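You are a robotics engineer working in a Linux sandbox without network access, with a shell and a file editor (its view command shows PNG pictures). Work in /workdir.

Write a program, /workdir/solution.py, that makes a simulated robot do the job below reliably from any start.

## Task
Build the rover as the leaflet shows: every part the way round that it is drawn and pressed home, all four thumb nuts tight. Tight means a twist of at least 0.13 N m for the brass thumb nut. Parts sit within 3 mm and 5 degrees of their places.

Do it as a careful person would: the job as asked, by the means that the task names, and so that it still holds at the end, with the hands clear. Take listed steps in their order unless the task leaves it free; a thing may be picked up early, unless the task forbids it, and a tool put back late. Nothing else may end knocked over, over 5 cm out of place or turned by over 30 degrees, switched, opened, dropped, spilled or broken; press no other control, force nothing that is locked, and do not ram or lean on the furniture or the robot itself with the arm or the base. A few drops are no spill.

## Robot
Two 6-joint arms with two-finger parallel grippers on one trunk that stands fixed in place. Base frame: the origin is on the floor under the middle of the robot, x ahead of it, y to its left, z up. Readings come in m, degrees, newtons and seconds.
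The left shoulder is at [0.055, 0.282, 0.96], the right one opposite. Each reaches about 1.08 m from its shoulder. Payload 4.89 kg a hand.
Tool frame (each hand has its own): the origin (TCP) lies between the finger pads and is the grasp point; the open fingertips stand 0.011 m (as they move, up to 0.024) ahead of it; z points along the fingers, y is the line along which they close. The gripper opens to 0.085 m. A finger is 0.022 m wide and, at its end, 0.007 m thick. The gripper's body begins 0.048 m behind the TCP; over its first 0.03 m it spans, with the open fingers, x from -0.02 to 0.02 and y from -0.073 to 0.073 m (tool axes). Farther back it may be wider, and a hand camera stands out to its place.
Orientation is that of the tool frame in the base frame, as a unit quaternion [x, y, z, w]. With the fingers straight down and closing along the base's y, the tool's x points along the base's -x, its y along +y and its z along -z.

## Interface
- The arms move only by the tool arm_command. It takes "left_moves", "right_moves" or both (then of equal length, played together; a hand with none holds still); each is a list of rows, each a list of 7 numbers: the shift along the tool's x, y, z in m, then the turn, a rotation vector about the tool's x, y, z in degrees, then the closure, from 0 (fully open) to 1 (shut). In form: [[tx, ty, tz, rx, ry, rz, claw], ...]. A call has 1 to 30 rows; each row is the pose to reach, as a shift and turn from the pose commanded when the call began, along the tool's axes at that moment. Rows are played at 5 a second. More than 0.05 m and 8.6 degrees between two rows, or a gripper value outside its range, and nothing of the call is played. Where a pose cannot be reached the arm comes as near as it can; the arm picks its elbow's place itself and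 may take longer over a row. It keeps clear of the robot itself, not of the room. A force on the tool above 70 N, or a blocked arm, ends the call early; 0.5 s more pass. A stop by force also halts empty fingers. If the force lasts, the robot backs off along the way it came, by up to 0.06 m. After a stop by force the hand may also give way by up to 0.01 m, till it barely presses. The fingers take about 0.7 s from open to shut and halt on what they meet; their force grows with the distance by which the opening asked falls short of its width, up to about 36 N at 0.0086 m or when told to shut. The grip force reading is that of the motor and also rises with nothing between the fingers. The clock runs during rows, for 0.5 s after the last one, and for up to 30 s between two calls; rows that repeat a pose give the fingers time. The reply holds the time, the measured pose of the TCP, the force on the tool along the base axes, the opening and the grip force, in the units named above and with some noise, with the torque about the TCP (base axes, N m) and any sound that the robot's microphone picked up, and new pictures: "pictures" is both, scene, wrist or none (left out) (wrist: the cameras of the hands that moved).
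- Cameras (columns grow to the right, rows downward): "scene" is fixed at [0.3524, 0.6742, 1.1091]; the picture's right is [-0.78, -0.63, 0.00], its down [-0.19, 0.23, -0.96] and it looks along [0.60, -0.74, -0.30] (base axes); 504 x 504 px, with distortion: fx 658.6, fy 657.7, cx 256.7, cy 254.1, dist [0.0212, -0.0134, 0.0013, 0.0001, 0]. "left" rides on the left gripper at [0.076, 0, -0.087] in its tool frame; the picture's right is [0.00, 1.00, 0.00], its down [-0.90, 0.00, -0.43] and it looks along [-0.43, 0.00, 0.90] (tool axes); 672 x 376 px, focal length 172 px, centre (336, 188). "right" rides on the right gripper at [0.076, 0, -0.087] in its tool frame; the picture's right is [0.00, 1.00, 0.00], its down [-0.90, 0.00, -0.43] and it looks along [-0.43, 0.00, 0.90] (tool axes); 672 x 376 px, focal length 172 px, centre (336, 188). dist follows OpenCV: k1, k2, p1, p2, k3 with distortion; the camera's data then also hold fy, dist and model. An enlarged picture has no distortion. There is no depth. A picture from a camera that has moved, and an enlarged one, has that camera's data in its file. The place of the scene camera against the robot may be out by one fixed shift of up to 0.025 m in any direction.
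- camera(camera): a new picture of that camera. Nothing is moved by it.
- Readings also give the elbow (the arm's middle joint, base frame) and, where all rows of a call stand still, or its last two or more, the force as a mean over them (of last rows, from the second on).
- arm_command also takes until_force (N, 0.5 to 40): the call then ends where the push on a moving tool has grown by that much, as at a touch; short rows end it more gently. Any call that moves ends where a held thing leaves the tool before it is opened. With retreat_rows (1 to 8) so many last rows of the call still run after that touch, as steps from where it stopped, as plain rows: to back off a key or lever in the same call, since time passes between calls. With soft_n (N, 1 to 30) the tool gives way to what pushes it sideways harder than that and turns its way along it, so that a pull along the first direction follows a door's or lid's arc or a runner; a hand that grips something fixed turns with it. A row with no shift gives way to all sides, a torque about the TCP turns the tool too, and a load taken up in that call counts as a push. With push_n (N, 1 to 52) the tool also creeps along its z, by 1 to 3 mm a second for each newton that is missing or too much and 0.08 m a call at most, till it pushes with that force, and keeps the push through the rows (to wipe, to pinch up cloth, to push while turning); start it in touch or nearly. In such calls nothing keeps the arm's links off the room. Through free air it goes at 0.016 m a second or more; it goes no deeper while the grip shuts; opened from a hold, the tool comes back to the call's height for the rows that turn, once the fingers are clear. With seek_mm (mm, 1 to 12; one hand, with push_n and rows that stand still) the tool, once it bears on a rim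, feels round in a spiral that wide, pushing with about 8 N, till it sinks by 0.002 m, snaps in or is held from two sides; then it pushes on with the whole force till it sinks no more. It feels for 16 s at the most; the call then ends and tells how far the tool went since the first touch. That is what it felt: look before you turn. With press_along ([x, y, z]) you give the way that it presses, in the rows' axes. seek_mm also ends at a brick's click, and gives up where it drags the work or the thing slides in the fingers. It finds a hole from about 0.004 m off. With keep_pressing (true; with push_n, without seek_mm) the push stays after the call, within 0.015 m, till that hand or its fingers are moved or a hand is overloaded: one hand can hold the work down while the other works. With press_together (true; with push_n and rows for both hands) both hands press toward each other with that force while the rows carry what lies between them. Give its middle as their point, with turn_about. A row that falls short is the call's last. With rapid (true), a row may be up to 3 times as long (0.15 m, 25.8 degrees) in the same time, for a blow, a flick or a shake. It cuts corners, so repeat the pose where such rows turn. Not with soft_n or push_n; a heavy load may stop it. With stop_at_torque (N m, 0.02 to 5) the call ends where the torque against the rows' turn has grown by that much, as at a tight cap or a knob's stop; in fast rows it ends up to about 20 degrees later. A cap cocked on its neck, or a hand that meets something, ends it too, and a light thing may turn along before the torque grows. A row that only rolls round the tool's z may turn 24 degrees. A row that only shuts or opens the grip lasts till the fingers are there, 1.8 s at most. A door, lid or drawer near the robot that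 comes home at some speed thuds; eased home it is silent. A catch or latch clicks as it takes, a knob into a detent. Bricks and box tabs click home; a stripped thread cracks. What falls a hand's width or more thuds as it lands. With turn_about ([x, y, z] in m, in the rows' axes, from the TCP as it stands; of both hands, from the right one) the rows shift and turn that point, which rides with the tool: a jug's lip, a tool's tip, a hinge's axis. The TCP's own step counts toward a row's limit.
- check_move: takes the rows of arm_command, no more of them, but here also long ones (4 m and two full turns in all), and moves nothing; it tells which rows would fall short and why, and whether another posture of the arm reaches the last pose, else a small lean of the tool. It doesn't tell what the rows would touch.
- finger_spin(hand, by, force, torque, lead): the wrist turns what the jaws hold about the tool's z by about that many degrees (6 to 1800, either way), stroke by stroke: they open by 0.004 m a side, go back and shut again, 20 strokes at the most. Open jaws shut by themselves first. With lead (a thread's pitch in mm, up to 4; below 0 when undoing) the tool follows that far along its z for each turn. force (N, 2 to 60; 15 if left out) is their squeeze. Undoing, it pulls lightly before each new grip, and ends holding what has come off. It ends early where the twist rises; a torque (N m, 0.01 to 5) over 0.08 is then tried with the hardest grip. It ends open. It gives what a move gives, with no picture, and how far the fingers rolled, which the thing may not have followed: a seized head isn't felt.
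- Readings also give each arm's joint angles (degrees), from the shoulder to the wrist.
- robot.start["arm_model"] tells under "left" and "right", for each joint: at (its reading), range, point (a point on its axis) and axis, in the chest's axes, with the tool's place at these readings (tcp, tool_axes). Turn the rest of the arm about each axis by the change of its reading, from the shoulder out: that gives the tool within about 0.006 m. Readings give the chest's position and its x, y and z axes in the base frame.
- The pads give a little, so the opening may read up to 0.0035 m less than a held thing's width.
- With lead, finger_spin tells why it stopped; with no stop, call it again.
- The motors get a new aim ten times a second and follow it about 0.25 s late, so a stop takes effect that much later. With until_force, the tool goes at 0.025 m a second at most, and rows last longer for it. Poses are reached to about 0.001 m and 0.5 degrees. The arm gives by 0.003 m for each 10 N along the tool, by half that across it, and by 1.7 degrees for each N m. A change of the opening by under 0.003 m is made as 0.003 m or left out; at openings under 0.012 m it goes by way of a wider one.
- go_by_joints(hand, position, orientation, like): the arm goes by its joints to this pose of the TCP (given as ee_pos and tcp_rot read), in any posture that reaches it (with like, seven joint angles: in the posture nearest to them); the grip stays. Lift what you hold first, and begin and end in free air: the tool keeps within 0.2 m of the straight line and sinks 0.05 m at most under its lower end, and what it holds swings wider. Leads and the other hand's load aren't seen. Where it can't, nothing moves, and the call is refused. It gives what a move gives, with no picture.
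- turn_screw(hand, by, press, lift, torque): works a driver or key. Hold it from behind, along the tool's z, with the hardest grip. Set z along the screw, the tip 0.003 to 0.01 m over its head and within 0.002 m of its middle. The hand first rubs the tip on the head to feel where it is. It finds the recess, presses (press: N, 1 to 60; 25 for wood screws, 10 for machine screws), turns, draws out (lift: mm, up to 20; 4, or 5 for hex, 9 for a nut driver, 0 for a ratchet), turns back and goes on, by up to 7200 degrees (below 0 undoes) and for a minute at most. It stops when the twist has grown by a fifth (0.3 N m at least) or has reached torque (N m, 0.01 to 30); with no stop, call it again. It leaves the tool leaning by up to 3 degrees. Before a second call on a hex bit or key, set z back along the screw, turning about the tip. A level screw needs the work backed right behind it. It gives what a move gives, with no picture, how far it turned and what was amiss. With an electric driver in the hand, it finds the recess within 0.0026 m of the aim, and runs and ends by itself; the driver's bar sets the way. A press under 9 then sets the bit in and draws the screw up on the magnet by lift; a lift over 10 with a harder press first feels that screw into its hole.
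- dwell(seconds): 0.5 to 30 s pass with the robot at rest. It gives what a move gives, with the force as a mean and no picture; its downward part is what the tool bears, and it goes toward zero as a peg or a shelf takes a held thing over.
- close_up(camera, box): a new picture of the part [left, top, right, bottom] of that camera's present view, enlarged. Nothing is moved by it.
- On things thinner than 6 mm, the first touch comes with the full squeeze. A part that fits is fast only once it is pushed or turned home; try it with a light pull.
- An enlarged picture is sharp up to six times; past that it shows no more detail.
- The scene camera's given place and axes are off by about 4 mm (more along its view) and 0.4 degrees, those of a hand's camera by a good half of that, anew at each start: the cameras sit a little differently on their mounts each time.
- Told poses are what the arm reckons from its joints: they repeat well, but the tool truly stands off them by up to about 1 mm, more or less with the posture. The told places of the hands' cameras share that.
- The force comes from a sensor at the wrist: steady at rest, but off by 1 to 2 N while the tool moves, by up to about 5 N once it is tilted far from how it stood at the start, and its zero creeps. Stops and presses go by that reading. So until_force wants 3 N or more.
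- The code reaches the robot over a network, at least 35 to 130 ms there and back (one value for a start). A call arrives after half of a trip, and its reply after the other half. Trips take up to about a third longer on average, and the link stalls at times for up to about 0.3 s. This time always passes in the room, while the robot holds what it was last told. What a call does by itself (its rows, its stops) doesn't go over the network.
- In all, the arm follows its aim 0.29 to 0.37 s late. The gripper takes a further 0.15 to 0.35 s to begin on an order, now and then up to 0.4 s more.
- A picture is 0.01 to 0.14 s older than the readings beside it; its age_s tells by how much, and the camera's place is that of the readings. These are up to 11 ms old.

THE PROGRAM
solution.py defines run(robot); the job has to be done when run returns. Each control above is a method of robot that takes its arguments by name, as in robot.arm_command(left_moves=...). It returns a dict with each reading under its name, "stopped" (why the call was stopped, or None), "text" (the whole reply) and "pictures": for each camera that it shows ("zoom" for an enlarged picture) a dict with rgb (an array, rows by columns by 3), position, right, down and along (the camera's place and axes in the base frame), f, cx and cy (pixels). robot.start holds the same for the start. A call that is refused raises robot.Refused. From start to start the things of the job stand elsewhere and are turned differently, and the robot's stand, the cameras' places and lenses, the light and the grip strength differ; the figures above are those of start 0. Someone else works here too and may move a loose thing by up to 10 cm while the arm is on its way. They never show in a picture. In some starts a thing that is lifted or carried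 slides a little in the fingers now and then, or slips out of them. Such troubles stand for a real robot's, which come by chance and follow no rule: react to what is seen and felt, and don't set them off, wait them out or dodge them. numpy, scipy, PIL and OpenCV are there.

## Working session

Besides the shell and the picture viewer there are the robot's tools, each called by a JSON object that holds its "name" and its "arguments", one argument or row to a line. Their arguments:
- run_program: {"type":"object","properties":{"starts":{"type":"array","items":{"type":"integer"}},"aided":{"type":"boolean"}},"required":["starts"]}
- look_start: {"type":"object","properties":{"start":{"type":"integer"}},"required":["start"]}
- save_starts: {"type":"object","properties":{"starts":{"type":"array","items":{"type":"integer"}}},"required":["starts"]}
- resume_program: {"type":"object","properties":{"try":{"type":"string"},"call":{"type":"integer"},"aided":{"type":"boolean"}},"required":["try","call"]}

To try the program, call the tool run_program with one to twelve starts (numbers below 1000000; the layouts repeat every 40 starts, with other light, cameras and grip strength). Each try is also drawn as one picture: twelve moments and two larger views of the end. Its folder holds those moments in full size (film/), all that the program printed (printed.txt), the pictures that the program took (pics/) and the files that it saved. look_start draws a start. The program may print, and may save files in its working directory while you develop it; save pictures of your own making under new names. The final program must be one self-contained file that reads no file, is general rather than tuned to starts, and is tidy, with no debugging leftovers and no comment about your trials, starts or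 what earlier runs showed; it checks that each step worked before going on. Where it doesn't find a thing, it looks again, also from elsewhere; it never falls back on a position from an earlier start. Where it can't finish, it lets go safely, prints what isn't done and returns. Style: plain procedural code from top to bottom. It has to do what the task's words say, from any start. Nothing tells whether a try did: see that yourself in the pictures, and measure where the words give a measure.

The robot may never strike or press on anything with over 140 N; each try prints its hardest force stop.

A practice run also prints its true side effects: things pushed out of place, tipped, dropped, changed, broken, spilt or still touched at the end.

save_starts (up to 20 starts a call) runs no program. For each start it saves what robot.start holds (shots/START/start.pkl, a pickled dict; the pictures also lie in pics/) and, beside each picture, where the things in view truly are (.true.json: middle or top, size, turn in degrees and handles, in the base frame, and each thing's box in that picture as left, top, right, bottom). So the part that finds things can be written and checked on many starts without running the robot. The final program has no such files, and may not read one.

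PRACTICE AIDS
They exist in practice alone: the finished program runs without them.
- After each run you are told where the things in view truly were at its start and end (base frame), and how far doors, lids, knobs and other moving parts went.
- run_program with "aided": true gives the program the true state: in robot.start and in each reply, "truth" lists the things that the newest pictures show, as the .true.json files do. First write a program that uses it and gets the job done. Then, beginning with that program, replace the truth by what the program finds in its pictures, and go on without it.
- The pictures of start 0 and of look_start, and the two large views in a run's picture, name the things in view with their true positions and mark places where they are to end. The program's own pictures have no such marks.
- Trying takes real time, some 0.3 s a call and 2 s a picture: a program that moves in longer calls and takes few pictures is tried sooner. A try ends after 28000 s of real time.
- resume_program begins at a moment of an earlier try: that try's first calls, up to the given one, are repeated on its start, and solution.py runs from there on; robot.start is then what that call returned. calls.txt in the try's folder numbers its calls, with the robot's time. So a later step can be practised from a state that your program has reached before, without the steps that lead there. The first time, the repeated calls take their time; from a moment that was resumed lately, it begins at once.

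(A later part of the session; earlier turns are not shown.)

```bash
cd /workdir && cat src/f_planning.py src/c_parts.py
```

```text
# ---------------------------------------------------------------- room to move

GROUND_CORNER, GROUND_CELLS = np.array([0.35, -0.65]), np.array([950, 1300])
MARGINS = np.array([0, 1.5, 3, 5, 8, 12], np.float32)
PARKING = {hand: placed(tool_down(0), [0.36, 0.36 * SIDE[hand], 1.1]) for hand in HANDS}
BENCH = {"middle": np.array([0.75, 0, TABLE]), "half width": 1.0, "site": np.eye(4)}  # set once the trays are found
CHANCE = np.random.default_rng(0)


def cells(points):
    index = np.clip(np.rint((points[..., :2] - GROUND_CORNER) / MM).astype(int), 0, GROUND_CELLS - 1)
    return index[..., 0], index[..., 1]


def ground_of(things):
    """Height maps of the table with these things on it, widened by each margin and by the size of the arm's joints."""
    heights = np.full(GROUND_CELLS, TABLE, np.float32)
    for thing in things:
        for solid in moved(SHAPES[thing["kind"]], thing["pose"]):
            (x0, x1), (y0, y1) = cells(np.array([solid["corners"].min(0), solid["corners"].max(0)]))
            spots = np.mgrid[x0 : x1 + 1, y0 : y1 + 1].transpose(1, 2, 0) * MM + GROUND_CORNER
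            upward = solid["normals"][:, 2] + 1e-9
            levels = (solid["offsets"] - spots @ solid["normals"][:, :2].T) / upward
            top, bottom = levels[..., upward > 0].min(-1), levels[..., upward < 0].max(-1)
            window = heights[x0 : x1 + 1, y0 : y1 + 1]
            np.maximum(window, np.where(top >= bottom, top, 0), out=window)
    discs = [(np.hypot(*np.mgrid[-int(r) : int(r) + 1, -int(r) : int(r) + 1]) <= r).astype(np.uint8) for r in MARGINS]
    return np.stack([cv2.dilate(heights, disc) for disc in discs + [np.ones((101, 101), np.uint8)]], -1)


def clearance(ground, poses, points, upward=1.0):
    """For each pose, the least room (mm, up to the last margin) round these points; room under them counts upward times."""
    rooms = np.zeros(len(poses))
    levels, columns = ground.reshape(-1, ground.shape[-1]), np.float32(np.c_[points, np.ones(len(points))].T)
    poses = np.float32(shift(*MM / 2 - GROUND_CORNER) @ poses)[:, :3]
    for first in range(0, len(poses), 100):
        x, y, z = (poses[first : first + 100].swapaxes(0, 1).reshape(-1, 4) @ columns).reshape(3, -1)
        cell = np.int32(x / MM) * GROUND_CELLS[1] + np.int32(y / MM)
        cell[(cell < 0) | (cell >= len(levels))] = 0
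        near = np.flatnonzero(z - levels[cell, -2] < MARGINS[-1] * MM)
        over = (z[near] - levels[cell[near], :-1].T.copy()) * np.float32(upward / MM)
        room = np.full(len(z), MARGINS[-1])
        room[near] = np.minimum(over, MARGINS[:, None]).max(0)
        rooms[first : first + 100] = room.reshape(-1, len(points)).min(1)
    return rooms


@functools.cache
def gripper_points(width, gap):
    """Points on the fingertips and on the rest of the gripper, opened by a gap on either side of a width (mm)."""
    opening = min(round(width + 2 * gap), 85)
    solids = moved(gripper_shape(opening), shift(0, 0, (fingertip(width) - fingertip(opening)) * MM))
    tips = skin(solids[:4], 3 * MM)
    rest = np.vstack([skin(solids[2:-5], 7 * MM), skin(solids[-5:], 12 * MM)])
    return tips[tips[:, 2] > (fingertip(width) - 24) * MM], rest[rest[:, 2] < (fingertip(width) - 24) * MM]


def crowding(ground, tools, width, gap=2.5):
    """How cramped the gripper is at each pose; infinite where it would touch something."""
    tips, rest = gripper_points(width, gap)
    room = clearance(ground, tools, tips, 2.0)
    cost = np.where(room > 1.2, 3 / np.maximum(room, 1), np.inf)
    room = clearance(ground, tools[cost < np.inf], rest)
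    cost[cost < np.inf] += np.where(room > 3.5, 8 / np.maximum(room, 1), np.inf)
    return cost


def strain(ground, hand, tools, slack=0.0):
    """How awkward each pose is for an arm; infinite where it is out of reach or the wrist would touch something."""
    arm = posture(hand, tools)
    joints = arm["joints"]
    aside = SIDE[hand] * (joints[..., 1] - BENCH["middle"][1])
    free = joints[..., 2] - ground[(*cells(joints), -1)] > 0.065 - 0.005 * slack
    free &= (aside > -0.3 - 0.05 * slack) & (aside < BENCH["half width"] + 0.015 * slack)
    free &= norm((joints - PARKING[OTHER[hand]][:3, 3])[..., :2]) > 0.25 - 0.04 * slack
    able = (arm["stretch"] < 0.809 + 0.005 * slack) & (arm["stretch"] > 0.25)
    able &= (abs(arm["yaw"]) < 62 + 4 * slack) & (abs(arm["roll"]) < 168 + 8 * slack)
    cost = (np.maximum(arm["stretch"] - 0.74, 0) / 0.06) ** 2 + np.maximum(arm["stretch"] - 0.798, 0) / 0.003
    cost += 0.5 * (arm["roll"] / 160) ** 2 + np.maximum(-aside[..., 0], 0) / 0.25
    return np.where(able & free.all(-1), cost, np.inf)


# ---------------------------------------------------------------- choosing grasps

# The holds on the deck's sockets: closing axis, width and place along the deck (mm).
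SOCKETS = [(X, 17.4, -4), (X, 17.4, 8), (X, 17.4, -18), (Y, 45.4, -6), (X, 19, 70), (Y, 13, 70), (X, 14.6, -64), (Y, 14.6, -64)]
# Per kind: the axis that the fingers close along, the width there and the middle of the hold (mm).
GRIPS = {
    "chassis": [(X, 32, (0, -12, 20)), (Y, 54, (0, -26, 20)), (X, 78.8, (0, 42, 42)), (X, 78.8, (0, -76, 42))],
    "bumper": [(Y, 15, (x, 0, 6)) for x in (0, -26, 26)] + [(Z, 18, (x, 0, 3)) for x in (0, -14, 14)],
    "battery": [(X, 26, (0, 0, 8.5)), (Z, 17, (0, 0, 8.5)), (Y, 48, (0, 0, 8.5))],
    "red motor": [(X, 19, (0, 6, 11)), (X, 19, (0, 22, 11)), (Z, 22.5, (0, 8, 11)), (Y, 66, (0, 0, 11))],
    "wheel": [(X, 56, (0, 0, 0))],
    "spacer": [(X, 12.9, (0, 0, 0)), (X, 12.9, (0, 0, 8)), (X, 12.9, (0, 0, -8))],
    "deck": [(axis, width, (0, y, z)) for axis, width, y in SOCKETS for z in (9, 11, 12, 13, 14)],
    "nut": [(X, 19.8, (0, 0, 7))],
    "board": [(X, 42.2, (0, -2, 4)), (Y, 59, (0, -0.5, 2))],
    "lamp": [(X, 17.8, (0, 0, 6)), (Z, 26.8, (0, 0, 7.2))],
    "sensor": [(X, 44.8, (0, -3, 14)), (Y, 13.5, (0, 1.5, 14)), (Z, 31, (0, -2, 8.5))],
}
GRIPS["blue motor"] = GRIPS["red motor"]
# Per kind: the axes that may point up while it is put down to be taken anew.
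RESTS = {"bumper": [Y, X, -X], "spacer": [Z, Y], "nut": [Z, Y, -Z], "lamp": [Y], "wheel": [Y, -Z], "sensor": [-Y, Y]}
RESTS.update({kind: [Z, X, -X] for kind in ("battery", "red motor", "blue motor")})
REGRASP = 6.0  # the cost of putting a part down to take it anew
ELBOW_ROOM = 0.022  # what is kept free round the rover (m)


def twins(kind, pose):
    """The poses at which a part looks and fits the same as at this one, beginning with its x axis level."""
    if kind not in ROUND:
        return [pose, pose @ turn(Z, 180)] if kind == "bumper" else [pose]
    pose = pose @ turn(Z, heading(pose[2, :2]) + 90) if abs(pose[2, 2]) < 0.999 else pose
    ends = [pose, pose @ turn(X, 180)] if kind == "spacer" else [pose]
    return [end @ turn(Z, spun) for end in ends for spun in range(0, 360, 15)]


@functools.cache
def grasps_for(kind):
    """Ways to hold a part: tool poses in its frame, widths (mm) and how poor each hold is."""
    surface = skin(SHAPES[kind], (0.7 if kind == "nut" else 1.5) * MM)
    asides = {"spacer": (0,), "nut": (-7, -4, 0, 4, 7)}.get(kind, (-6, 0, 6))
    depths = (0, 1.4, 3, 4.5) if kind == "nut" else (1.5, 3, 4.5, 7, 10)
    poses, widths, costs = [], [], []
    for axis, width, middle in GRIPS[kind]:
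        second_best = 2.0 * (kind != "bumper" and width != GRIPS[kind][0][1])
        tip, base = fingertip(width), shift(*np.array(middle) * MM) @ swing(Y, axis)
        points = apply(inv(base), surface) / MM
        points = points[norm(points) < 70]
        beyond = abs(points[:, 1]) - width / 2
        faces = [(abs(beyond) < 0.8) & (side * points[:, 1] > 0) & (norm(points[:, ::2]) < 11) for side in (-1, 1)]
        for tilt, aside, depth in itertools.product(range(0, 360, 15), asides, depths):
            local = turn(Y, tilt) @ shift(aside * MM, 0, (depth - tip) * MM)
            x, _, z = abs(apply(inv(local), points * MM).T[0]) / MM, *apply(inv(local), points * MM).T[1:] / MM
            fingers = (x < 12) & ((beyond < 11) & (z < tip + 1.2 - np.maximum(x - 10, 0)) | (beyond < 17) & (z < tip - 5))
            links = (x < 19) & (beyond < 37) & (z < tip - 37)
            touched = (beyond > 0.8) & (fingers | links) | (x < 40) & (z < -44)
            cover = min(((x < 10.5) & (z < tip - 0.5))[face].mean() for face in faces)
            if cover > 0.35 and not touched.any():
                poses += [base @ local, base @ local @ turn(Z, 180)]
                widths += [width] * 2
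                costs += [second_best + 3 * (1 - cover) ** 2 + abs(aside) / 15 + norm(np.array(middle) - middle_of(kind) / MM) / 40] * 2
    return np.array(poses), np.array(widths), np.array(costs)


def hold_costs(kind, poses, ground, leaning):
    """The cost of each grasp with each hand for a part at each pose; leaning is the tool's tilt that costs one."""
    grasps, widths, _ = grasps_for(kind)
    tools = np.array(poses)[:, None] @ grasps
    tilt = angle(tools[..., :3, 2], -Z)
    costs = np.full((2, *tilt.shape), np.inf)
    fair = (tilt < 61) & (abs(tools[..., 2, 1]) < 0.75)
    for index, hand in enumerate(HANDS):
        raised = strain(ground, hand, shift(0, 0, 0.04) @ tools[fair], 0.8) < np.inf
        costs[index][fair] = np.where(raised, strain(ground, hand, tools[fair]), np.inf)
    for width in set(widths):
        these = (costs.min(0) < np.inf) & (widths == width)
        costs[:, these] += crowding(ground, tools[these], width)
    return (costs + (tilt / leaning) ** 2 + 3 * abs(tools[..., 2, 1])).transpose(1, 0, 2)


def off_site(points):
    """How far points, given in the chassis' frame, are from the ground that the rover and the fitting of its wheels take up."""
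    body, wheels = abs(points[..., :2]) - [0.054, 0.088], abs(points[..., :2] + [0, 0.006]) - [0.09, 0.028]
    return np.minimum(norm(np.maximum(body, 0)), norm(np.maximum(wheels, 0)))


def way_stations(kind, things, ground, spins):
    """Poses with these orientations at which a part can be put down on free and level places, to be taken anew."""
    grid = level_grid(BENCH["middle"], (0.13, 0.46), 0.01).reshape(-1, 3)
    bumpy = cv2.Laplacian(ground[..., 0], cv2.CV_32F) != 0
    low, tall = (cv2.distanceTransform(np.uint8(~taken), cv2.DIST_L2, 3)[cells(grid)] * MM for taken in (bumpy, ground[..., 0] > 0.765))
    room = np.minimum(low - size_of(kind), 0.025) + 0.3 * np.minimum(tall, 0.12) - 0.1 * np.maximum(grid[:, 0] - 0.7, 0)
    room[(low < min(size_of(kind) + 0.005, 0.05)) | (ground[(*cells(grid), 0)] > TABLE + 0.006)] = -np.inf
    room[off_site(apply(inv(BENCH["site"]), grid)) < size_of(kind) + ELBOW_ROOM] = -np.inf
    poses = []
    for side in (-0.2, 0.2, 0, -0.4, 0.4):
        spot = grid[np.argmax(room - 0.25 * abs(grid[:, 1] - BENCH["middle"][1] - side))]
        if room.max() > -np.inf:
            for spin, yaw in itertools.product(spins, range(0, 360, 30)):
                rest = placed(turn(Z, yaw) @ spin, 0)
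                middle = apply(rest, middle_of(kind))
                poses.append(shift(*spot[:2] - middle[:2], floor_at(things, spot) - foot(kind, rest)) @ rest)
        room[norm(grid - spot) < 0.08] = -np.inf
    return poses


def resting_places(kind, things, ground):
    return way_stations(kind, things, ground, [swing(up, Z) for up in RESTS.get(kind, [Z])])


def next_move(thing, goals, things, dearness=0.0, variety=0.0):
    """The first pick and place on the easiest way to take a thing to one of the goals; variety shuffles the grasps."""
    kind = thing["kind"]
    others = [other for other in things if other is not thing]
    ground = ground_of(others)
    grasps, widths, poor = grasps_for(kind)
    poor = poor + variety * CHANCE.random(len(poor))
    starts = twins(kind, thing["pose"])
    sunk = max(0.0, floor_at(others, centre(thing)) - foot(kind, thing["pose"])) * (kind in ROUND)
    taking = hold_costs(kind, shift(0, 0, min(sunk, 1.5 * MM)) @ starts, ground, 45) + poor
    leaving = hold_costs(kind, goals, ground, 30) + np.reshape(dearness, (-1, 1, 1))
    if kind == "nut":
        leaving[:, :, (norm(grasps[:, :2, 3]) > 0.1 * MM) | (grasps[:, 2, 2] > -0.999)] = np.inf
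    targets = list(goals)
    if (taking.min(0) + leaving.min(0)).min() > 2 * REGRASP and kind != "chassis":
        stations = resting_places(kind, others, ground)
        holding = hold_costs(kind, stations, ground, 45) if stations else leaving[:0]
        direct = leaving
        for _ in range(3):
            onward = (holding + poor + leaving.min(0)).min((1, 2))
            leaving = np.vstack([direct, holding + onward[:, None, None] + REGRASP])
        targets += stations
    total = taking.min(0) + leaving.min(0)
    hand, grasp = np.unravel_index(total.argmin(), total.shape)
    if total[hand, grasp] == np.inf:
        return None
    target = leaving[:, hand, grasp].argmin()
    return {
        "hand": HANDS[hand],
        "from": starts[taking[:, hand, grasp].argmin()],
        "to": targets[target],
        "goal": target if target < len(goals) else None,
        "grasp": grasps[grasp],
        "width": widths[grasp],
        "slack": 3.5,
        "cost": total[hand, grasp],
    }


def rough_move(thing, things, variety):
    """A way to take hold of an awkwardly lying part across whatever comes between the fingers, if there is one."""
    ground = ground_of([other for other in things if other is not thing])
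    surface, middle = (apply(thing["pose"], points) for points in (skin(SHAPES[thing["kind"]], MM), middle_of(thing["kind"])))
    moves = []
    for hand, yaw, lean in itertools.product(HANDS, range(0, 360, 10), (0, 12, 24, 36)):
        base = placed(tool_down(yaw, lean, heading(middle - [0.06, 0.42 * SIDE[hand], 0])), middle)
        x, y, z = apply(inv(base), surface).T / MM
        for aside, depth in itertools.product((-27, -18, -9, 0, 9, 18, 27), (-4, -2, 0, 2, 4, 6)):
            between = abs(x - aside) < 12
            held = y[(abs(x - aside) < 8) & (z < depth - 1)]
            if len(held) < 60 or np.ptp(y[between]) > min(np.ptp(held) + 2.5, 70) or z.min() < depth - 36:
                continue
            width = round(np.ptp(y[between]))
            pose = base @ shift(*np.array([aside, y[between].min() + width / 2, depth - fingertip(width)]) * MM)
            cost = strain(ground, hand, np.array([pose, shift(0, 0, 0.04) @ pose])).max() + crowding(ground, pose[None], width)[0]
            cost += width / 8 + abs(aside) / 15 + lean / 30 - depth / 4 + variety * CHANCE.random()
            moves.append({"hand": hand, "from": thing["pose"], "grasp": inv(thing["pose"]) @ pose, "width": width, "slack": width - 4, "cost": cost})
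    return min((move for move in moves if move["cost"] < np.inf), key=lambda move: move["cost"], default=None)


# ---------------------------------------------------------------- the rover, as the leaflet has it


def seat(x, y, z, spin=np.eye(4)):
    return shift(x * MM, y * MM, z * MM) @ spin


# Per step: the kind of part, its seats in the chassis' frame, and how deep (mm) it goes into them.
STEPS = [
    ("battery", [seat(0, -26, 17)], 6),
    ("bumper", [seat(0, 76, 24)], 6),
    ("red motor", [seat(41, -26, 17)], 6),
    ("blue motor", [seat(-41, -26, 17)], 6),
    ("wheel", [seat(side * 66, -6, 28.4, turn(Y, side * 90)) for side in (-1, 1)], 11),
    ("spacer", [seat(x, y, 31) for x, y in POSTS], 36),
    ("deck", [seat(0, -8, 45)], 8),
    ("nut", [seat(x, y, 48) for x, y in POSTS], 5),
    ("board", [seat(0, -14, 59)], 10),
    ("sensor", [seat(0, 62, 56)], 7),
    ("lamp", [seat(0, -72, 55)], 6),
]


def in_the_way(thing, sites):
    """For each site, whether a thing would have to be moved before the rover is built there."""
    near = off_site(apply(inv(sites) @ thing["pose"], corners_of(thing["kind"]))).min(-1) < ELBOW_ROOM
    return near & (thing["kind"] not in (*LEVEL, "deck", "wheel"))


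def building_sites(chassis, things, bother):
    """Poses for the chassis that are in easy reach, with their costs; bother is the cost of each part in the way."""
    ground = ground_of([thing for thing in things if thing["kind"] in (*LEVEL, "deck", "wheel") and thing is not chassis])
    middle = BENCH["middle"]
    poses = [shift(*spot) @ turn(Z, yaw) for spot in level_grid(middle, (0.12, 0.08), 0.01).reshape(-1, 3) for yaw in range(-180, 1, 15)]
    poses = np.array([chassis["pose"]] + poses)
    footprint = level_grid([0, 0, 0.008], (0.054, 0.088), 0.006).reshape(-1, 3)
    footprint = np.vstack([footprint, level_grid([0, -0.006, 0.004], (0.096, 0.03), 0.006).reshape(-1, 3)])
    room = clearance(ground, poses, footprint, 20.0)
    costs = np.where(room > 1, 12 / np.maximum(room, 1), np.inf) + bother * sum(in_the_way(thing, poses) for thing in things)
    costs += np.maximum(middle[0] - 0.158 - apply(poses, footprint)[..., 0].min(1), 0) / 0.007
    costs += np.maximum(poses[:, 0, 3] - middle[0] + 0.02, 0) / 0.05
    for x, y in POSTS + [(0, 76)]:
        tools = tool_down(0) + np.zeros((len(poses), 1, 1))
        tools[:, :3, 3] = apply(poses, np.array([x, y, 100]) * MM)
        left, right = (np.minimum(strain(ground, hand, tools), 3) for hand in HANDS)
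        costs += 0.1 * left + 0.3 * right + np.where(tools[:, 1, 3] > poses[:, 1, 3], left, right) ** 2 / 3
    costs += np.maximum(-poses[:, 0, 1], 0) * 10
    costs[1:] += 1
    best = np.argsort(costs)[:60]
    return list(poses[best]), costs[best]


# ---------------------------------------------------------------- the kit
# Each part is described as it sits in the rover: y forward, z up.

TABLE = 0.74
POSTS = [(-37, -76), (37, -76), (-37, 42), (37, 42)]


def chassis_shape():
    solids = [plate("black", 107.7, 175.7, (14, 17), 10), block("steel", 24, (-49, -43), (17, 17.3))]
    solids += frame("black", (0, -26), (27.2, 49.2), 2.4, (17, 23))
    solids += frame("black", (0, 76), (40.5, 8.5), 2.4, (17, 24))
    for x, colour in ((41, "red"), (-41, "blue")):
        solids += frame("black", (x, -26), (19.5, 66.5), 2.4, (17, 23))
        solids.append(block(colour, (x - 8.5, x + 8.5), (-57, -39), (17, 17.3)))
    for post in POSTS:
        solids.append(rod("black", [(17, 4.8), (44, 4.8)], at=post, facets=10))
        solids.append(rod("steel", [(44, 4.9), (52.3, 4.9), (53, 3.4)], at=post, facets=10))
    return solids


def battery_shape():
    def section(y, inset):
        rim = [(12 - inset, 8.5 - inset), (13 - inset, 7.5 - inset)]
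        return [[a * x, y, 8.5 + b * z] for x, z in rim for a in (-1, 1) for b in (-1, 1)]

    return [
        hull("orange", section(-12.6, 0) + section(23, 0) + section(24, 1)),
        hull("black", section(-12.6, 0) + section(-20, 0) + section(-21, 1)),
        rod("steel", [(-24, 7.8), (-21, 7.8)], 1, (6.2, 8.5), 8),
        rod("steel", [(-24, 5.2), (-21, 5.2)], 1, (-6.2, 8.5), 8),
    ]


def motor_shape(colour, side):
    return [
        block("yellow", 19, (-9, 33), (0, 22.5), 1),
        block("yellow", 19, (-33, -9), (0, 3), 0.5),
        rod("steel", [(-24, 18.6), (-9, 18.6)], 1, (0, 12)),
        rod(colour, [(-33, 16), (-31.5, 18.6), (-24, 18.6)], 1, (0, 12)),
        rod("black", [(side * 9.5, 5.6), (side * 9.55, 5.6)], 0, (20, 11), 12),
    ]


def wheel_shape():
    """About the z axis, the axle pointing down."""
    return [
        rod("black", [(-10, 52.3), (-7.8, 56), (7.8, 56), (10, 52.3)], facets=32),
        rod("yellow", [(-10.1, 42), (10.1, 42)], facets=24),
        rod("yellow", [(-15, 9.2), (-10.1, 9.2)], facets=12),
        rod("steel", [(-26, 3.4), (-25.2, 5), (-15, 5)], facets=12),
    ]


def deck_shape():
    solids = [block("teal", 96, 160, (0, 3))]
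    solids += [rod("", [(-0.05, 6), (3.05, 6)], at=(x, y + 8), facets=12) for x, y in POSTS]
    solids += frame("black", (0, -6), (12.6, 40.6), 3, (3, 14)) + frame("black", (0, 70), (14.6, 8.6), 2.2, (3, 11))
    return solids + [rod("black", [(3, 14.6), (10, 14.6)], at=(0, -64)), rod("", [(9, 8.4), (10.05, 8.4)], at=(0, -64))]


def board_shape():
    return [
        plate("red", 42.2, 58, (0, 1.6), 1.5),
        block("black", 12, 40, (-10, 0)),
        block("steel", 12, (-30, -16), (1.6, 11.6), 0.3),
        block("black", 12.5, (0, 12), (1.6, 2.5)),
        block("black", (18.2, 20.6), (-20, 26), (1.6, 10.2)),
        block("black", (-20.6, -18.2), (-20, 26), (1.6, 10.2)),
    ]


def sensor_shape():
    solids = [block("black", 14, 8, (-7, 0), 0.4), block("black", 20.4, 13, (0, 3.8), 0.3)]
    solids.append(block("blue", 44.8, (-5.3, -3.9), (3.8, 24)))
    for x in (-13, 13):
        solids += [rod("steel", [(-3.9, 16), (8.2, 16)], 1, (x, 14)), rod("black", [(8, 12), (8.25, 12)], 1, (x, 14))]
    return solids


def tray_shape(colour):
    return [block(colour, 213, 273, (0, 5))] + frame(colour, (0, 0), (213, 273), 3.7, (0, 10))


def white_tray_shape():
    pegs = [rod("black", [(5, 4), (15, 4)], at=(x, -11), facets=8) for x in (-80, -30, 20, 70)]
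    return tray_shape("white") + pegs + [block("black", (x - 3, x + 3), (34, 126), (5, 17)) for x in (-45, 45)]


def tan_tray_shape():
    solids = tray_shape("tan") + [rod("black", [(5, 14.6), (12, 14.6)], at=(30, 105))]
    solids += frame("black", (-50, 105), (14.6, 8.6), 2.2, (5, 13)) + frame("black", (-45, 5), (40.8, 8.8), 2.5, (5, 12))
    return solids + frame("black", (68, -50), (12.8, 40.8), 2.8, (5, 16.5))


SHAPES = {
    "chassis": chassis_shape(),
    "bumper": [block("red", 84, 15, (0, 12), 1.3), block("red", 40, 8, (-6, 0), 0.3)],
    "battery": battery_shape(),
    "red motor": motor_shape("red", 1),
    "blue motor": motor_shape("blue", -1),
    "wheel": wheel_shape(),
    "spacer": [rod("white", [(-14, 12.9), (14, 12.9)]), rod("black", [(-14.05, 5.7), (14.05, 5.7)], facets=12)],
    "deck": deck_shape(),
    "nut": [
        rod("brass", [(3, 19.7), (11, 19.7)]),
        rod("brass", [(0, 13), (3, 13)]),
        rod("", [(-0.05, 6.5), (11.05, 5.4)], facets=12),
    ],
    "board": board_shape(),
    "lamp": [
        rod("black", [(-6.2, 6.4), (-5.5, 7.8), (0, 7.8)], facets=12),
        rod("black", [(0, 17.8), (5, 17.8)]),
        rod("amber", [(5, 17), (16, 16.6), (20.6, 12.1)]),
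    ],
    "sensor": sensor_shape(),
    "white tray": white_tray_shape(),
    "tan tray": tan_tray_shape(),
    "leaflet": [hull("white", [[x, y, z] for x, z in ((0, 0), (160, 300), (170, 0)) for y in (-209, 209)])],
}


# ---------------------------------------------------------------- the gripper


def fingertip(opening):
    """How far the fingertips stand ahead of the TCP at an opening (both in mm)."""
    return np.sqrt(57.5**2 - (opening / 2 - 5.7) ** 2) - 33.6


def closure(opening):
    """The claw value that gives an opening in mm."""
    return float(np.interp(opening, [0, 13.2, 25.2, 43.2, 60, 85.2], [1, 0.85, 0.7, 0.5, 0.3, 0]))


@functools.cache
def gripper_shape(opening):
    """The two pads first, then the links, the body and the camera, in the tool's frame."""
    a, t = opening / 2, fingertip(opening)
    knee = np.array([0.62 * a + 9.7, 0.62 * t - 57])
    links = [
        (7.5, [(a + 7, t - 6), (a + 11.5, t - 7), (a + 13.5, t - 13), (a + 13.5, t - 50), (a + 7, t - 50)]),
        (13.5, [(a + 1.5, t - 42), (a + 8, t - 38), (a + 28, t - 44), (a + 32, t - 51), (a + 26, t - 58), (a + 3, t - 52)]),
        (13.5, [(a + 2, t - 46), (a + 14, t - 46), (19, -78), (8, -78)]),
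        (17.8, [knee + [-6.5, 3], knee + [6.5, 3], (7, -84), (20, -84)]),
        (11, [(a + 20, t - 52), (a + 32, t - 50), (0.4 * a + 59, t - 96), (0.4 * a + 52, t - 103), (28, -92), (28, -76)]),
    ]
    pad = [(7.5, t), (10, t - 1), (11, t - 3.5), (11, t - 37.5)]
    solids = [hull("black", [[b * x, s * y, z] for x, z in pad for b in (-1, 1) for y in (a, a + 7.3)]) for s in (-1, 1)]
    solids += [hull("black", [[b * x, s * y, z] for y, z in side for b in (-1, 1)]) for x, side in links for s in (-1, 1)]
    return solids + [
        hull("black", [[b * 17, s * y, z] for y, z in ((18, -48), (40, -76), (38, -100)) for b in (-1, 1) for s in (-1, 1)]),
        rod("black", [(-96, 66), (-101, 76), (-190, 78)], facets=12),
        block("black", (-54, -30), 33, (-119, -81)),
        hull("black", [[x, y, z] for x, z in ((36, -115), (36, -127), (75, -100), (75, -111)) for y in (-7, 7)]),
        hull("black", [[x, y, z] for x, z in ((65, -92), (86, -81), (99, -104), (77, -116)) for y in (-16, 16)]),
    ]
```

```bash
cd /workdir && cat src/g_motion.py src/h_survey.py
```

```text
# ---------------------------------------------------------------- moving the arms

NOW = {}  # the robot and its latest readings
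CLAW = {hand: 0.0 for hand in HANDS}
HELD = {hand: None for hand in HANDS}  # the part in each hand, with its pose in the tool's frame
WHITE = {hand: 195.0 for hand in HANDS}  # the brightest that each camera has shown
GAINS = {hand: np.zeros(3, np.float32) for hand in HANDS}
THINGS = []  # all that is known to be on the table; the chassis stands for the rover as far as it is built
SOUNDS = []  # the snaps and pops of the catches, in the order heard
STILL = np.eye(4)


class Trouble(Exception):
    """An attempt that went wrong."""


def ask(control, **arguments):
    """Calls one of the robot's controls, keeps the readings and sees that no part has got away."""
    try:
        NOW.update(getattr(NOW["robot"], control)(**arguments))
    except NOW["robot"].Refused as refusal:
        raise Trouble(f"the robot refused: {refusal}") from None
    SOUNDS.extend(re.findall("snap|pop", " ".join(re.findall("heard:.*", NOW["text"]))))
    for hand, load in HELD.items():
        if load and opening(hand) < load["width"] - 4:
            NOW.update(NOW["robot"].dwell(seconds=1))
            load["width"] = opening(hand)
            HELD[hand] = load if opening(hand) > 2 else None
            NOW["lost between"] = np.linspace(*([*pose[:2, 3], TABLE + 0.02] for pose in (tool(hand), NOW["picked from"])), 3)
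            raise Trouble(f"the {load['kind']} slipped in the fingers")
    return NOW["stopped"]


def tool(hand):
    pose = shift(*NOW[hand + "_ee_pos"])
    pose[:3, :3] = Rotation.from_quat(NOW[hand + "_tcp_rot"]).as_matrix()
    return pose


def opening(hand):
    return NOW[hand + "_opening"] / MM


def force_on(hand):
    return np.array(NOW[hand + "_wrist_force"])


def roll(hand):
    return float(posture(hand, tool(hand))["roll"])


def rows(hand, steps):
    return {hand + "_moves": [[*step[:3, 3].tolist(), *rotvec(step).tolist(), CLAW[hand]] for step in steps]}


def act(hand, steps, **options):
    """Plays steps that are given in the tool's frame; returns why they were stopped, if they were."""
    return ask("arm_command", pictures="none", **rows(hand, steps), **options)


def play(paths, **options):
    """Moves hands together through their lists of poses; returns why they were stopped, if they were."""
    count = max(len(path) for path in paths.values())
    paths = {hand: [tool(hand), *path, *path[-1:] * (count - len(path))] for hand, path in paths.items()}
    for first in range(0, count, 30):
        moves = {}
        for hand, path in paths.items():
            moves.update(rows(hand, inv(path[first]) @ np.array(path[first + 1 : first + 31])))
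        if ask("arm_command", pictures="none", **moves, **options):
            break
    return NOW["stopped"]


def grip(hand, width):
    """Sets the fingers to a width in mm; zero shuts them with full force."""
    CLAW[hand] = closure(width)
    act(hand, [STILL])


def sweep(hand, start, end, step, degrees=8.0, eased=False):
    """Poses on the straight way to the end, with the wrist rolling the way round that it can."""
    change = inv(start) @ end
    tip = swing(Z, change[:3, 2])
    twist = heading((inv(tip) @ change)[:3, 0])
    twist += 360 * round((posture(hand, end)["roll"] - posture(hand, start)["roll"] - twist) / 360)
    length = max(norm(change[:3, 3]) / step, np.hypot(norm(rotvec(tip)), twist) / degrees)
    shares = np.linspace(0, 1, int(np.ceil(length * (1.5 if eased else 1) + 0.01)) + 1)[1:]
    shares = shares**2 * (3 - 2 * shares) if eased else shares
    return [placed(start @ turn(rotvec(tip), s) @ turn(Z, twist * s), apply(start, s * change[:3, 3])) for s in shares]


def outer_points(hand):
    """Points that bound the gripper and what it holds."""
    points = [solid["corners"] for solid in gripper_shape(85) + gripper_shape(0)[:2]]
    if HELD[hand]:
        points.append(apply(HELD[hand]["pose"], corners_of(HELD[hand]["kind"])))
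    return np.vstack(points)


def airspace():
    """Height maps of what the arms must pass over on their way: the leaflet, and all else up to the tallest thing."""
    tops = [apply(thing["pose"], corners_of(thing["kind"]))[:, 2].max() for thing in THINGS if thing["kind"] != "leaflet"]
    return NOW["leaflet"], max([TABLE + 0.06, *tops]) + 0.015


def aloft(hand, tools):
    """Whether the arm can take each of these poses, well clear of all things."""
    ground, roof = airspace()
    spots = apply(np.array(tools), outer_points(hand))
    clear = (spots[..., 2] > np.maximum(ground[(*cells(spots), -1)] - 0.04, roof)).all(1)
    return clear & (strain(ground, hand, np.array(tools), 1.0) < np.inf)


def route(hand, goal):
    """Rapid rows to a pose: up, across at a safe height and down."""
    start = tool(hand)
    shoulder = np.array([0.06, 0.42 * SIDE[hand], 0])
    for rise, reach in sorted(itertools.product(np.arange(0.8, 1.15, 0.01), np.arange(1.1, 0.6, -0.03)), key=lambda p: p[0] - p[1]):
        ends = []
        for pose in (start, goal):
            out = (pose[:3, 3] - shoulder) * [1, 1, 0]
            ends.append(placed(pose, shoulder + unit(out) * min(norm(out), reach) + Z * max(pose[2, 3], rise)))
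        if aloft(hand, ends).all() and aloft(hand, sweep(hand, *ends, 0.04, 15)).all():
            break
    else:
        raise Trouble("no clear way for the arm")
    path = []
    for a, b, step in ((start, ends[0], 0.04), (*ends, 0.06 if HELD[hand] else 0.12), (ends[1], goal, 0.04)):
        if abs(a - b).max() > 1e-4:
            path += sweep(hand, a, b, step, 24, eased=True)
    return path + [goal]


def travel(**goals):
    """Takes hands to poses through free air; a hand that isn't named gets out of the way, one given None stays."""
    for hand in HANDS:
        if hand not in goals and norm((tool(hand) - PARKING[hand])[:3, 3]) > 0.03:
            goals[hand] = PARKING[hand]
            if goals.get(OTHER[hand]) is not None and norm((tool(hand) - goals[OTHER[hand]])[:2, 3]) < 0.3:
                play({hand: route(hand, goals.pop(hand))}, rapid=True)
    goals = {hand: goal for hand, goal in goals.items() if goal is not None}
    stopped = play({hand: route(hand, goal) for hand, goal in goals.items()}, rapid=True)
    if stopped or any(norm((tool(hand) - goal)[:3, 3]) > 0.012 for hand, goal in goals.items()):
        raise Trouble("the arm did not get there")


def glide(hand, goal, step=0.02, **options):
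    """A short, straight move."""
    return play({hand: sweep(hand, tool(hand), goal, step)}, **options)


def feel_along(hand, poses, force):
    """Goes slowly through poses, till the tool touches something with a force."""
    starts = [tool(hand), *poses]
    return play({hand: [pose for a, b in zip(starts, poses) for pose in sweep(hand, a, b, 0.005, 3)]}, until_force=force)


# ---------------------------------------------------------------- looking


def picture_of(hand, box):
    """An enlarged picture of a part of a hand camera's view."""
    shot = NOW["robot"].close_up(camera=hand, box=[float(side) for side in box])["pictures"]["zoom"]
    rgb = cv2.GaussianBlur(shot["rgb"].astype(np.float32), (0, 0), 0.7)
    WHITE[hand] = max(WHITE[hand], float(cv2.blur(rgb.mean(-1), (5, 5)).max()))
    return {
        "hand": hand,
        "camera": tool(hand) @ MOUNT,
        "f": shot["f"],
        "centre": np.array([shot["cx"], shot["cy"]]),
        "rgb": balanced(rgb * max(1.0, 250 / WHITE[hand]), GAINS[hand]),
        "blockers": [(gripper_shape(round(opening(hand))), tool(hand))],
    }


def snap(hand, point, radius):
    """An enlarged picture of what lies within a radius of a point."""
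    seen = apply(inv(tool(hand) @ MOUNT), point)
    whole = np.array([336, 188])
    half = whole * np.clip(172 * radius / seen[2] / 188, 1 / 6, 1)
    middle = np.clip(whole + 172 * seen[:2] / seen[2], half, 2 * whole - half)
    return picture_of(hand, [*middle - half, *middle + half])


def panorama(hand):
    """Four enlarged pictures of the view above the fingers, joined into one."""
    def joined(a, b, axis):
        gain = np.sqrt(np.median((a.take(-1, axis) + 1) / (b.take(0, axis) + 1)))
        return np.concatenate([a / gain, b * gain], axis)

    tiles = [picture_of(hand, [u, v, u + 192, v + 107]) for v in (0, 107) for u in (144, 336)]
    a, b, c, d = (tile["rgb"] for tile in tiles)
    return {**tiles[0], "rgb": joined(joined(a, b, 1), joined(c, d, 1), 0)}


def views_of(hand, point, radius, count, distance=0.2):
    """Pictures of a place from several sides."""
    toward = heading(point - [0.06, 0.42 * SIDE[hand], 0])
    tools = np.array([tool_down(yaw, lean, toward) for lean in (0, 12, 24, 36) for yaw in range(0, 360, 15)])
    tools = np.array([placed(pose, point - apply(pose @ MOUNT, far * Z)) for far in (distance, distance + 0.05) for pose in tools])
    sights, rolls = (tools @ MOUNT)[:, :3, 2], posture(hand, tools)["roll"]
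    costs = np.where(aloft(hand, tools), strain(NOW["leaflet"], hand, tools), np.inf) + angle(tools[:, :3, 2], -Z) / 30
    costs += np.maximum(angle(sights, -Z) - 35, 0) / 10 + (norm(tools[:, :3, 3] - point) - distance) / 0.03
    if costs.min() == np.inf:
        raise Trouble("the place is out of reach")
    CLAW[hand] = CLAW[hand] if HELD[hand] else 0.0
    pictures = []
    for _ in range(count):
        best = np.argmin(costs + abs(rolls - roll(hand)) / 200)
        costs += np.maximum(44 - angle(sights, sights[best]), 0) / 6
        travel(**{hand: tools[best]})
        pictures.append(snap(hand, point, radius))
    return pictures


# ---------------------------------------------------------------- keeping track of the things

BUILT = []  # kind and seat of each part that is in the rover


def of_kind(kind):
    return [thing for thing in THINGS if thing["kind"] == kind]


def rover():
    return of_kind("chassis")[0]


def besides(thing):
    return [other for other in THINGS if other is not thing]


def built_in():
    return [{"kind": kind, "pose": rover()["pose"] @ seat} for kind, seat in BUILT]


def still_loose(kind):
    return COUNT[kind] - [built for built, _ in BUILT].count(kind)


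def behind(pictures, things):
    """The pictures, with these things counted among what may hide others."""
    return [{**picture, "blockers": picture["blockers"] + [(SHAPES[t["kind"]], t["pose"]) for t in things]} for picture in pictures]


def neighbours(thing):
    """The things near enough to hide some of a thing."""
    near = [t for t in besides(thing) if norm(centre(t) - centre(thing)) < size_of(t["kind"]) + size_of(thing["kind"]) + 0.02]
    return [t for t in near if t["kind"] != "leaflet"]


def find_fixtures():
    """Finds the trays, the leaflet and the chassis from high up."""
    area = np.array([0.78, 0, 0.75]), np.array([0.3, 0.5])
    for x, y in ((0.7, 0.2), (0.62, 0.16), (0.74, 0.25)):
        travel(**{hand: placed(tool_down(0, 15), [x, y * SIDE[hand], 1.12]) for hand in HANDS})
        pictures = [picture_of(hand, [112, 0, 560, 251]) for hand in HANDS]
        for hand, picture in zip(HANDS, pictures):
            gains = balance(picture)
            GAINS[hand] += gains
            picture["rgb"] = balanced(picture["rgb"], gains)
        found = discover("tan tray", pictures, area, [])
        if found:
            found.append(find_leaflet(found[0]["pose"], pictures))
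            NOW["leaflet"] = ground_of(found[1:])
            for kind in ("white tray", "chassis"):
                found += discover(kind, pictures, area, found)
        if len(found) == 4:
            THINGS[:] = found
            BENCH.update({"middle": (found[0]["pose"] + found[2]["pose"])[:3, 3] / 2, "half width": 0.6})
            return
    raise Trouble("the trays and the chassis were not found")


def calibrate_camera(hand):
    """Finds how a camera sits on its mount, from views of the chassis all round."""
    pictures = views_of(hand, centre(rover()), 0.1, 3, 0.22)
    rover()["pose"] = settle_on("chassis", rover()["pose"], pictures[:1])["pose"]
    calibrate(hand, rover(), pictures)
    scores = [agreement(SHAPES["chassis"], rover()["pose"], [picture]) for picture in pictures]
    note("calibrated", hand, ps(CORRECTION[hand]), ps(rover()["pose"]), np.round(scores, 2))  #D
    if min(scores) < max(SURE["chassis"], 0.5 * max(scores)):
        CORRECTION[hand] = np.eye(4)
        raise Trouble("the chassis was not where it had been")


def station(hand, point, yaw):
    """A pose that has the camera as near over a point as the arm can."""
    for back in np.arange(0, 0.3, 0.005):
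        pose = tool_down(yaw, min(12, 240 * back))
        pose = placed(pose, point - back * X - apply(pose, MOUNT[:3, 3]))
        if aloft(hand, [pose])[0] and posture(hand, pose)["stretch"] < 0.8:
            break
    return pose


def missing(kind):
    return still_loose(kind) - len(of_kind(kind))


def is_new(thing):
    return missing(thing["kind"]) > 0 and not any(overlap(thing, other) for other in THINGS + built_in())


def admit(things):
    """Counts in the things that are well borne out; returns those that are worth a closer look."""
    for thing in things:
        if thing["score"] > 1.15 * SURE[thing["kind"]] and is_new(thing):
            THINGS.append(thing)
    return [thing for thing in things if thing["score"] > 0.65 * SURE[thing["kind"]] and is_new(thing)]


def take_stock(offset=0.0):
    """Looks over the whole bench; keeps the things that are still in their places and finds the others anew."""
    CLAW.update(left=0.0, right=0.0)
    middle, pictures = BENCH["middle"], []
    for y in (-0.15, 0, 0.15):
        spots = {hand: np.array([middle[0] + offset, middle[1] + y + SIDE[hand] * (0.25 + abs(offset) / 2), 1.07]) for hand in HANDS}
        travel(**{hand: station(hand, spots[hand], -90 * SIDE[hand]) for hand in HANDS})
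        pictures += [panorama(hand) for hand in HANDS]
    area = middle + 0.015 * Z, np.array([0.22, 0.48]) + abs(offset)
    earlier = [thing for thing in THINGS if thing["kind"] not in LEVEL]
    THINGS[:] = [thing for thing in THINGS if thing["kind"] in LEVEL]
    for thing in THINGS:
        if "tray" in thing["kind"]:
            thing["pose"] = fit(SHAPES[thing["kind"]], thing["pose"], showing(pictures, centre(thing)), (8, 5, 3, 1.5), FLAT)
    found = [settle_on("chassis", rover()["pose"], pictures), *discover("chassis", pictures, area, [])]
    rover()["pose"] = max(found, key=lambda thing: thing["score"])["pose"]
    keep("stock", "chassis", pictures, rover()["pose"], earlier=earlier)  #D
    note("rover in stock", ps(rover()["pose"]), np.round([thing["score"] for thing in found], 2))  #D
    doubtful = admit([settle_on(thing["kind"], thing["pose"], pictures, THINGS) for thing in earlier])
    for kind in [*LOOKS, "spacer"]:
        if missing(kind):
            doubtful += admit(candidates(kind, pictures, area, THINGS + built_in(), missing(kind) + 1))[:4]
    note("stock", *["%s %.0f" % (t["kind"][:3], 100 * t["score"]) for t in THINGS], "| doubtful", *["%s %.0f" % (t["kind"][:3], 100 * t["score"]) for t in doubtful if is_new(t)])  #D
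    for thing in sorted(doubtful, key=lambda thing: -thing["score"]):
        if is_new(thing):
            THINGS.append(thing)
            try:
                examine(thing)
            except Trouble:
                THINGS[:] = besides(thing)


def search(kind):
    """Looks closely for a part that may lie any way up: along the way that it was carried, and on the rover."""
    for point in [*NOW.get("lost between", [BENCH["middle"]]), centre(rover())]:
        if not of_kind(kind):
            pictures = behind(views_of(nearer_hand(point), point, 0.11, 3, 0.24), [rover()])
            THINGS.extend(discover(kind, pictures, (point, 0.12), THINGS + built_in(), tumbled=True))
            keep("search", kind, pictures, THINGS[-1]["pose"])  #D
    if not of_kind(kind):
        raise Trouble(f"the {kind} was not found")


def nearer_hand(point):
    return "left" if point[1] > 0 else "right"


def levelled(thing, pictures):
    """The thing, set exactly level if it is nearly so and the pictures allow it."""
    solids, pose = SHAPES[thing["kind"]], thing["pose"]
    up = max((sign * axis for axis in pose[:3, :3].T for sign in (-1, 1)), key=lambda axis: axis[2])
    level = fit(solids, placed(swing(up, Z) @ pose, pose[:3, 3]), pictures, (1.5, 1), (5, 5, 5, 0.001, 0.001, 5))
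    suits = angle(up, Z) < 9 and agreement(solids, level, pictures) > 0.96 * thing["score"]
    return level if suits else pose


def examine(thing):
    """Looks at a thing from two sides and puts its pose right."""
    kind, point, known = thing["kind"], centre(thing), besides(thing) + built_in()
    views = views_of(nearer_hand(point), point, size_of(kind) + 0.025, 2, max(0.2, 2.2 * size_of(kind)))
    pictures = behind(views, neighbours(thing))
    found = [settle_on(kind, thing["pose"], pictures, known)]
    if kind in ("nut", "bumper") or found[0]["score"] < 2 * SURE[kind]:
        found += discover(kind, pictures, (point, 0.03), known)
    if kind not in LEVEL and max(candidate["score"] for candidate in found) < 1.7 * SURE[kind]:
        found += discover(kind, pictures, (point, 0.04), known, tumbled=True)
    best = max(found, key=lambda candidate: candidate["score"])
    if kind in ("nut", "deck", "board", "battery"):
        best = right_way_round(best, pictures, known)
    note("examine", kind, ps(thing["pose"]), "->", ps(levelled(best, pictures)), np.round([f["score"] for f in found], 2))  #D
    keep("examine", kind, pictures, best["pose"])  #D
    if best["score"] < SURE[kind] or any(overlap(best, part) for part in built_in()):
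        THINGS[:] = THINGS if kind in LEVEL else besides(thing)
        raise Trouble(f"the {kind} is not where it was")
    thing.update(pose=levelled(best, pictures), score=best["score"])
    for other in neighbours(thing):
        if other is not rover():
            spread = (2, 2, 0.001, 0.001, 0.001, 0.5) if other["kind"] in LEVEL else (1.5, 1.5, 1.5, 1, 1, 1)
            other["pose"] = fit(SHAPES[other["kind"]], other["pose"], behind(views, [thing]), (3, 2, 1), spread)
```

```bash
cd /workdir && cat dev/x3.py dev/wrap.py dev/build.py; ls runs | tail -20; python -c "import mujoco" 
```

```text
def experiment():
    global TRIES
    TRIES=2
    real_persist(get_bearings)
    tray=of_kind('white tray')[0]
    def rim(t): return abs(apply(inv(tray["pose"]), centre(t))[:2]) - [0.1083, 0.1383]
    thing=min(of_kind('spacer'),key=lambda t:abs(rim(t).max()))
    examine(thing); mark('rim',thing=thing)
    mode=int(NOW['robot'].start['pictures']['scene']['rgb'].sum())%2
    axis=int(np.argmax(rim(thing))); out=tray['pose'][:3,axis]*np.sign(apply(inv(tray["pose"]), centre(thing))[axis]); along=np.cross(Z,out)
    note('mode',mode,ps(inv(tray['pose'])@thing['pose']),out)
    hand='left'; pose=thing['pose'] if thing['pose'][2,2]>0 else thing['pose']@turn(X,180)
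    up=pose[:3,2]
    cands=[placed(swing(Z,up)@tool_down(heading(along)+a),apply(pose,[0,0,(fingertip(13)+14-16)*MM])) for a in (0,180)]
    goal=min(cands,key=lambda g:abs(posture(hand,g)['roll']))
    CLAW[hand]=closure(24)
    travel(**{hand:raised(goal)})
    pics=[snap(hand,centre(thing),0.04)]
    def look(tag,t=1):
        ask('dwell',seconds=t); note(tag,ps(tool(hand)),force_on(hand),NOW[hand+'_torque'],opening(hand)); pics.append(snap(hand,centre(thing),0.05))
    feel_along(hand,[raised(goal,0.022),goal],6); ask('dwell',seconds=1)
    grip(hand,0); look('gripped')
    foot_=apply(pose,[0,0,-0.012])
    if mode==0:
        glide(hand,shift(0,0,0.008)@tool(hand),0.002); look('up8'); look('wait',4); look('wait',8)
        glide(hand,shift(0,0,0.008)@tool(hand),0.002); look('up16'); look('wait',4)
    else:
        g0=tool(hand)
        for a,h in ((15,2),(30,4),(45,6),(-15,7),(0,8),(0,16)):
            glide(hand,shift(0,0,h*MM)@shift(*foot_)@turn(along,a)@shift(*-foot_)@g0,0.01,until_force=15); look('tilt %d %d'%(a,h))
    keep('x','spacer',pics,thing['pose'])
    note('end',opening(hand))


# ================= development only
import time, pickle, base64, traceback, warnings
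warnings.filterwarnings('ignore',message='Gimbal')
np.set_printoptions(suppress=True,precision=2,linewidth=200)
DEV={'calls':CALLS0,'pics':[],'keep':[],'log':open('log.txt','w'),'t0':time.time()}
def ps(T): return '%s %s'%(np.round(T[:3,3]*1e3,1),np.round(Rotation.from_matrix(T[:3,:3]).as_euler('ZXY',degrees=True),1))
def hand_change(g,pose,load):
    a=inv(g)@pose; return placed(a@inv(load['expected']),(a-load['expected'])[:3,3])
def note(*a):
    print('%4.0f c%d'%(NOW.get('t',0),DEV['calls']),*a,file=DEV['log'],flush=True)
def keep(tag,kind,pictures,pose,**kw):
    small=[{**{k:v for k,v in p.items() if k not in('rgb','blockers')},'jpg':cv2.imencode('.png',np.clip(p['rgb'],0,255).astype(np.uint8))[1],'open':round(opening(p['hand']))} for p in pictures]
    with open('keep.pkl','ab') as f: pickle.dump(dict(tag=tag,kind=kind,pictures=small,pose=pose,call=DEV['calls'],built=list(BUILT),things=[dict(t) for t in THINGS],held={h:dict(v) if v else None for h,v in HELD.items()},corr=dict(CORRECTION),**kw),f)
def mark(name,**kw):
    if RESYNC:
        for h in HANDS:
            if norm((tool(h)-PARKING[h])[:3,3])>0.03 and name!='trouble': ask('go_by_joints',hand=h,position=list(NOW[h+'_ee_pos']),orientation=list(NOW[h+'_tcp_rot']),like=list(NOW[h+'_joint angles']))
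    state=dict(things=THINGS,built=BUILT,claw=CLAW,held=HELD,gains=GAINS,white=WHITE,corr=CORRECTION,extra=kw,bench=BENCH,lost=NOW.get('lost between'))
    pickle.dump(state,open('state_%d.pkl'%DEV['calls'],'wb')); note('=== MARK',name,'cpu %.0f real %.0f'%(time.process_time(),time.time()-DEV['t0']))
class Spy:
    def __init__(s,r): s.r=r; s.start=r.start; s.Refused=r.Refused
    def __getattr__(s,n):
        def call(**k):
            try: o=getattr(s.r,n)(**k)
            except Exception as e: note('REFUSED',n,e); raise
            DEV['calls']+=1
            if n not in('close_up','check_move','camera'):
                hs=[h for h in HANDS if h+'_moves' in k or k.get('hand')==h]
                extra=[l for l in o['text'].split('\n') if l and not l.startswith(('t:','left_','right_','chest','left joints','right joints'))]
                if n=='go_by_joints': return o
                if extra or o['stopped'] or n!='arm_command' or len(k)>len(hs)+1+('rapid' in k)+('turn_about' in k):
                    print('%4.0f c%d   >'%(o['t'],DEV['calls']),n[:6].replace('arm_co',''),{a:(len(b) if 'moves' in a else np.round(b,2).tolist() if a=='press_along' else b) for a,b in k.items() if a not in('pictures','turn_about','press_along')},*['F%s T%s o%.1f'%(o[h+'_wrist_force'],o[h+'_torque'],o[h+'_opening']*1e3) for h in hs],re.sub(r'; the commanded pose[^|]*| \((left|right) hand\)|: the (force on the tool changed by as much as was|torque grew by the amount) asked','',' | '.join(extra)),file=DEV['log'],flush=True)
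            return o
        return call
real_run=run
real_persist=persist
def persist(step,*a):
    if step is get_bearings and THINGS or step is place_chassis and (BUILT or rover().get('placed')): return
    real_persist(step,*a)
    if step is place_chassis: rover()['placed']=True
    mark(a[0].split()[0] if a else step.__name__)
def run(robot):
    extra={}
    if STATE:
        s=pickle.loads(base64.b64decode(STATE)); THINGS[:]=s['things']; CLAW.update(s['claw']); HELD.update(s['held']); GAINS.update(s['gains']); WHITE.update(s.get('white',{})); CORRECTION.update(s['corr']); extra=s['extra']; BENCH.update(s['bench'])
        if s['lost'] is not None: NOW['lost between']=s['lost']
        for k,t in s['built']: add_to_rover(k,t)
    try:
        if 'experiment' in globals():
            NOW.update(robot.start,robot=Spy(robot),leaflet=ground_of(of_kind('leaflet'))); experiment(**extra)
        else: real_run(Spy(robot))
    except Exception:
        note(traceback.format_exc()); print(traceback.format_exc()[-300:])
    note('END cpu %.0f real %.0f'%(time.process_time(),time.time()-DEV['t0']))
"""build.py final | dev [state.pkl [experiment.py]]"""
import sys,glob,base64,re
src=''.join(open(f).read() for f in sorted(glob.glob('/workdir/src/*.py')))
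if sys.argv[1]=='final':
    src=''.join(l for l in src.splitlines(True) if not l.rstrip().endswith('#D'))
else:
    st=sys.argv[2] if len(sys.argv)>2 and sys.argv[2]!='-' else None
    src+='\nSTATE=%r\nCALLS0=%d\n'%(base64.b64encode(open(st,'rb').read()).decode() if st else '',int(re.search(r'state_(\d+)',st).group(1)) if st else 0)
    src+='RESYNC=%r\n'%(sys.argv[1]=='sync')+open('/workdir/dev/wrap.py').read()
    if len(sys.argv)>3: src+='\n'+open(sys.argv[3]).read()
compile(src,'solution.py','exec')
open('/workdir/solution.py','w').write(src)
030_start73
031_start105
031_start107
031_start147
031_start80
032_start120
032_start54
032_start70
032_start75
033_start57
033_start58
033_start66
033_start72
034_start17
034_start25
034_start57
034_start65
035_start17
035_start57
035_start97
```

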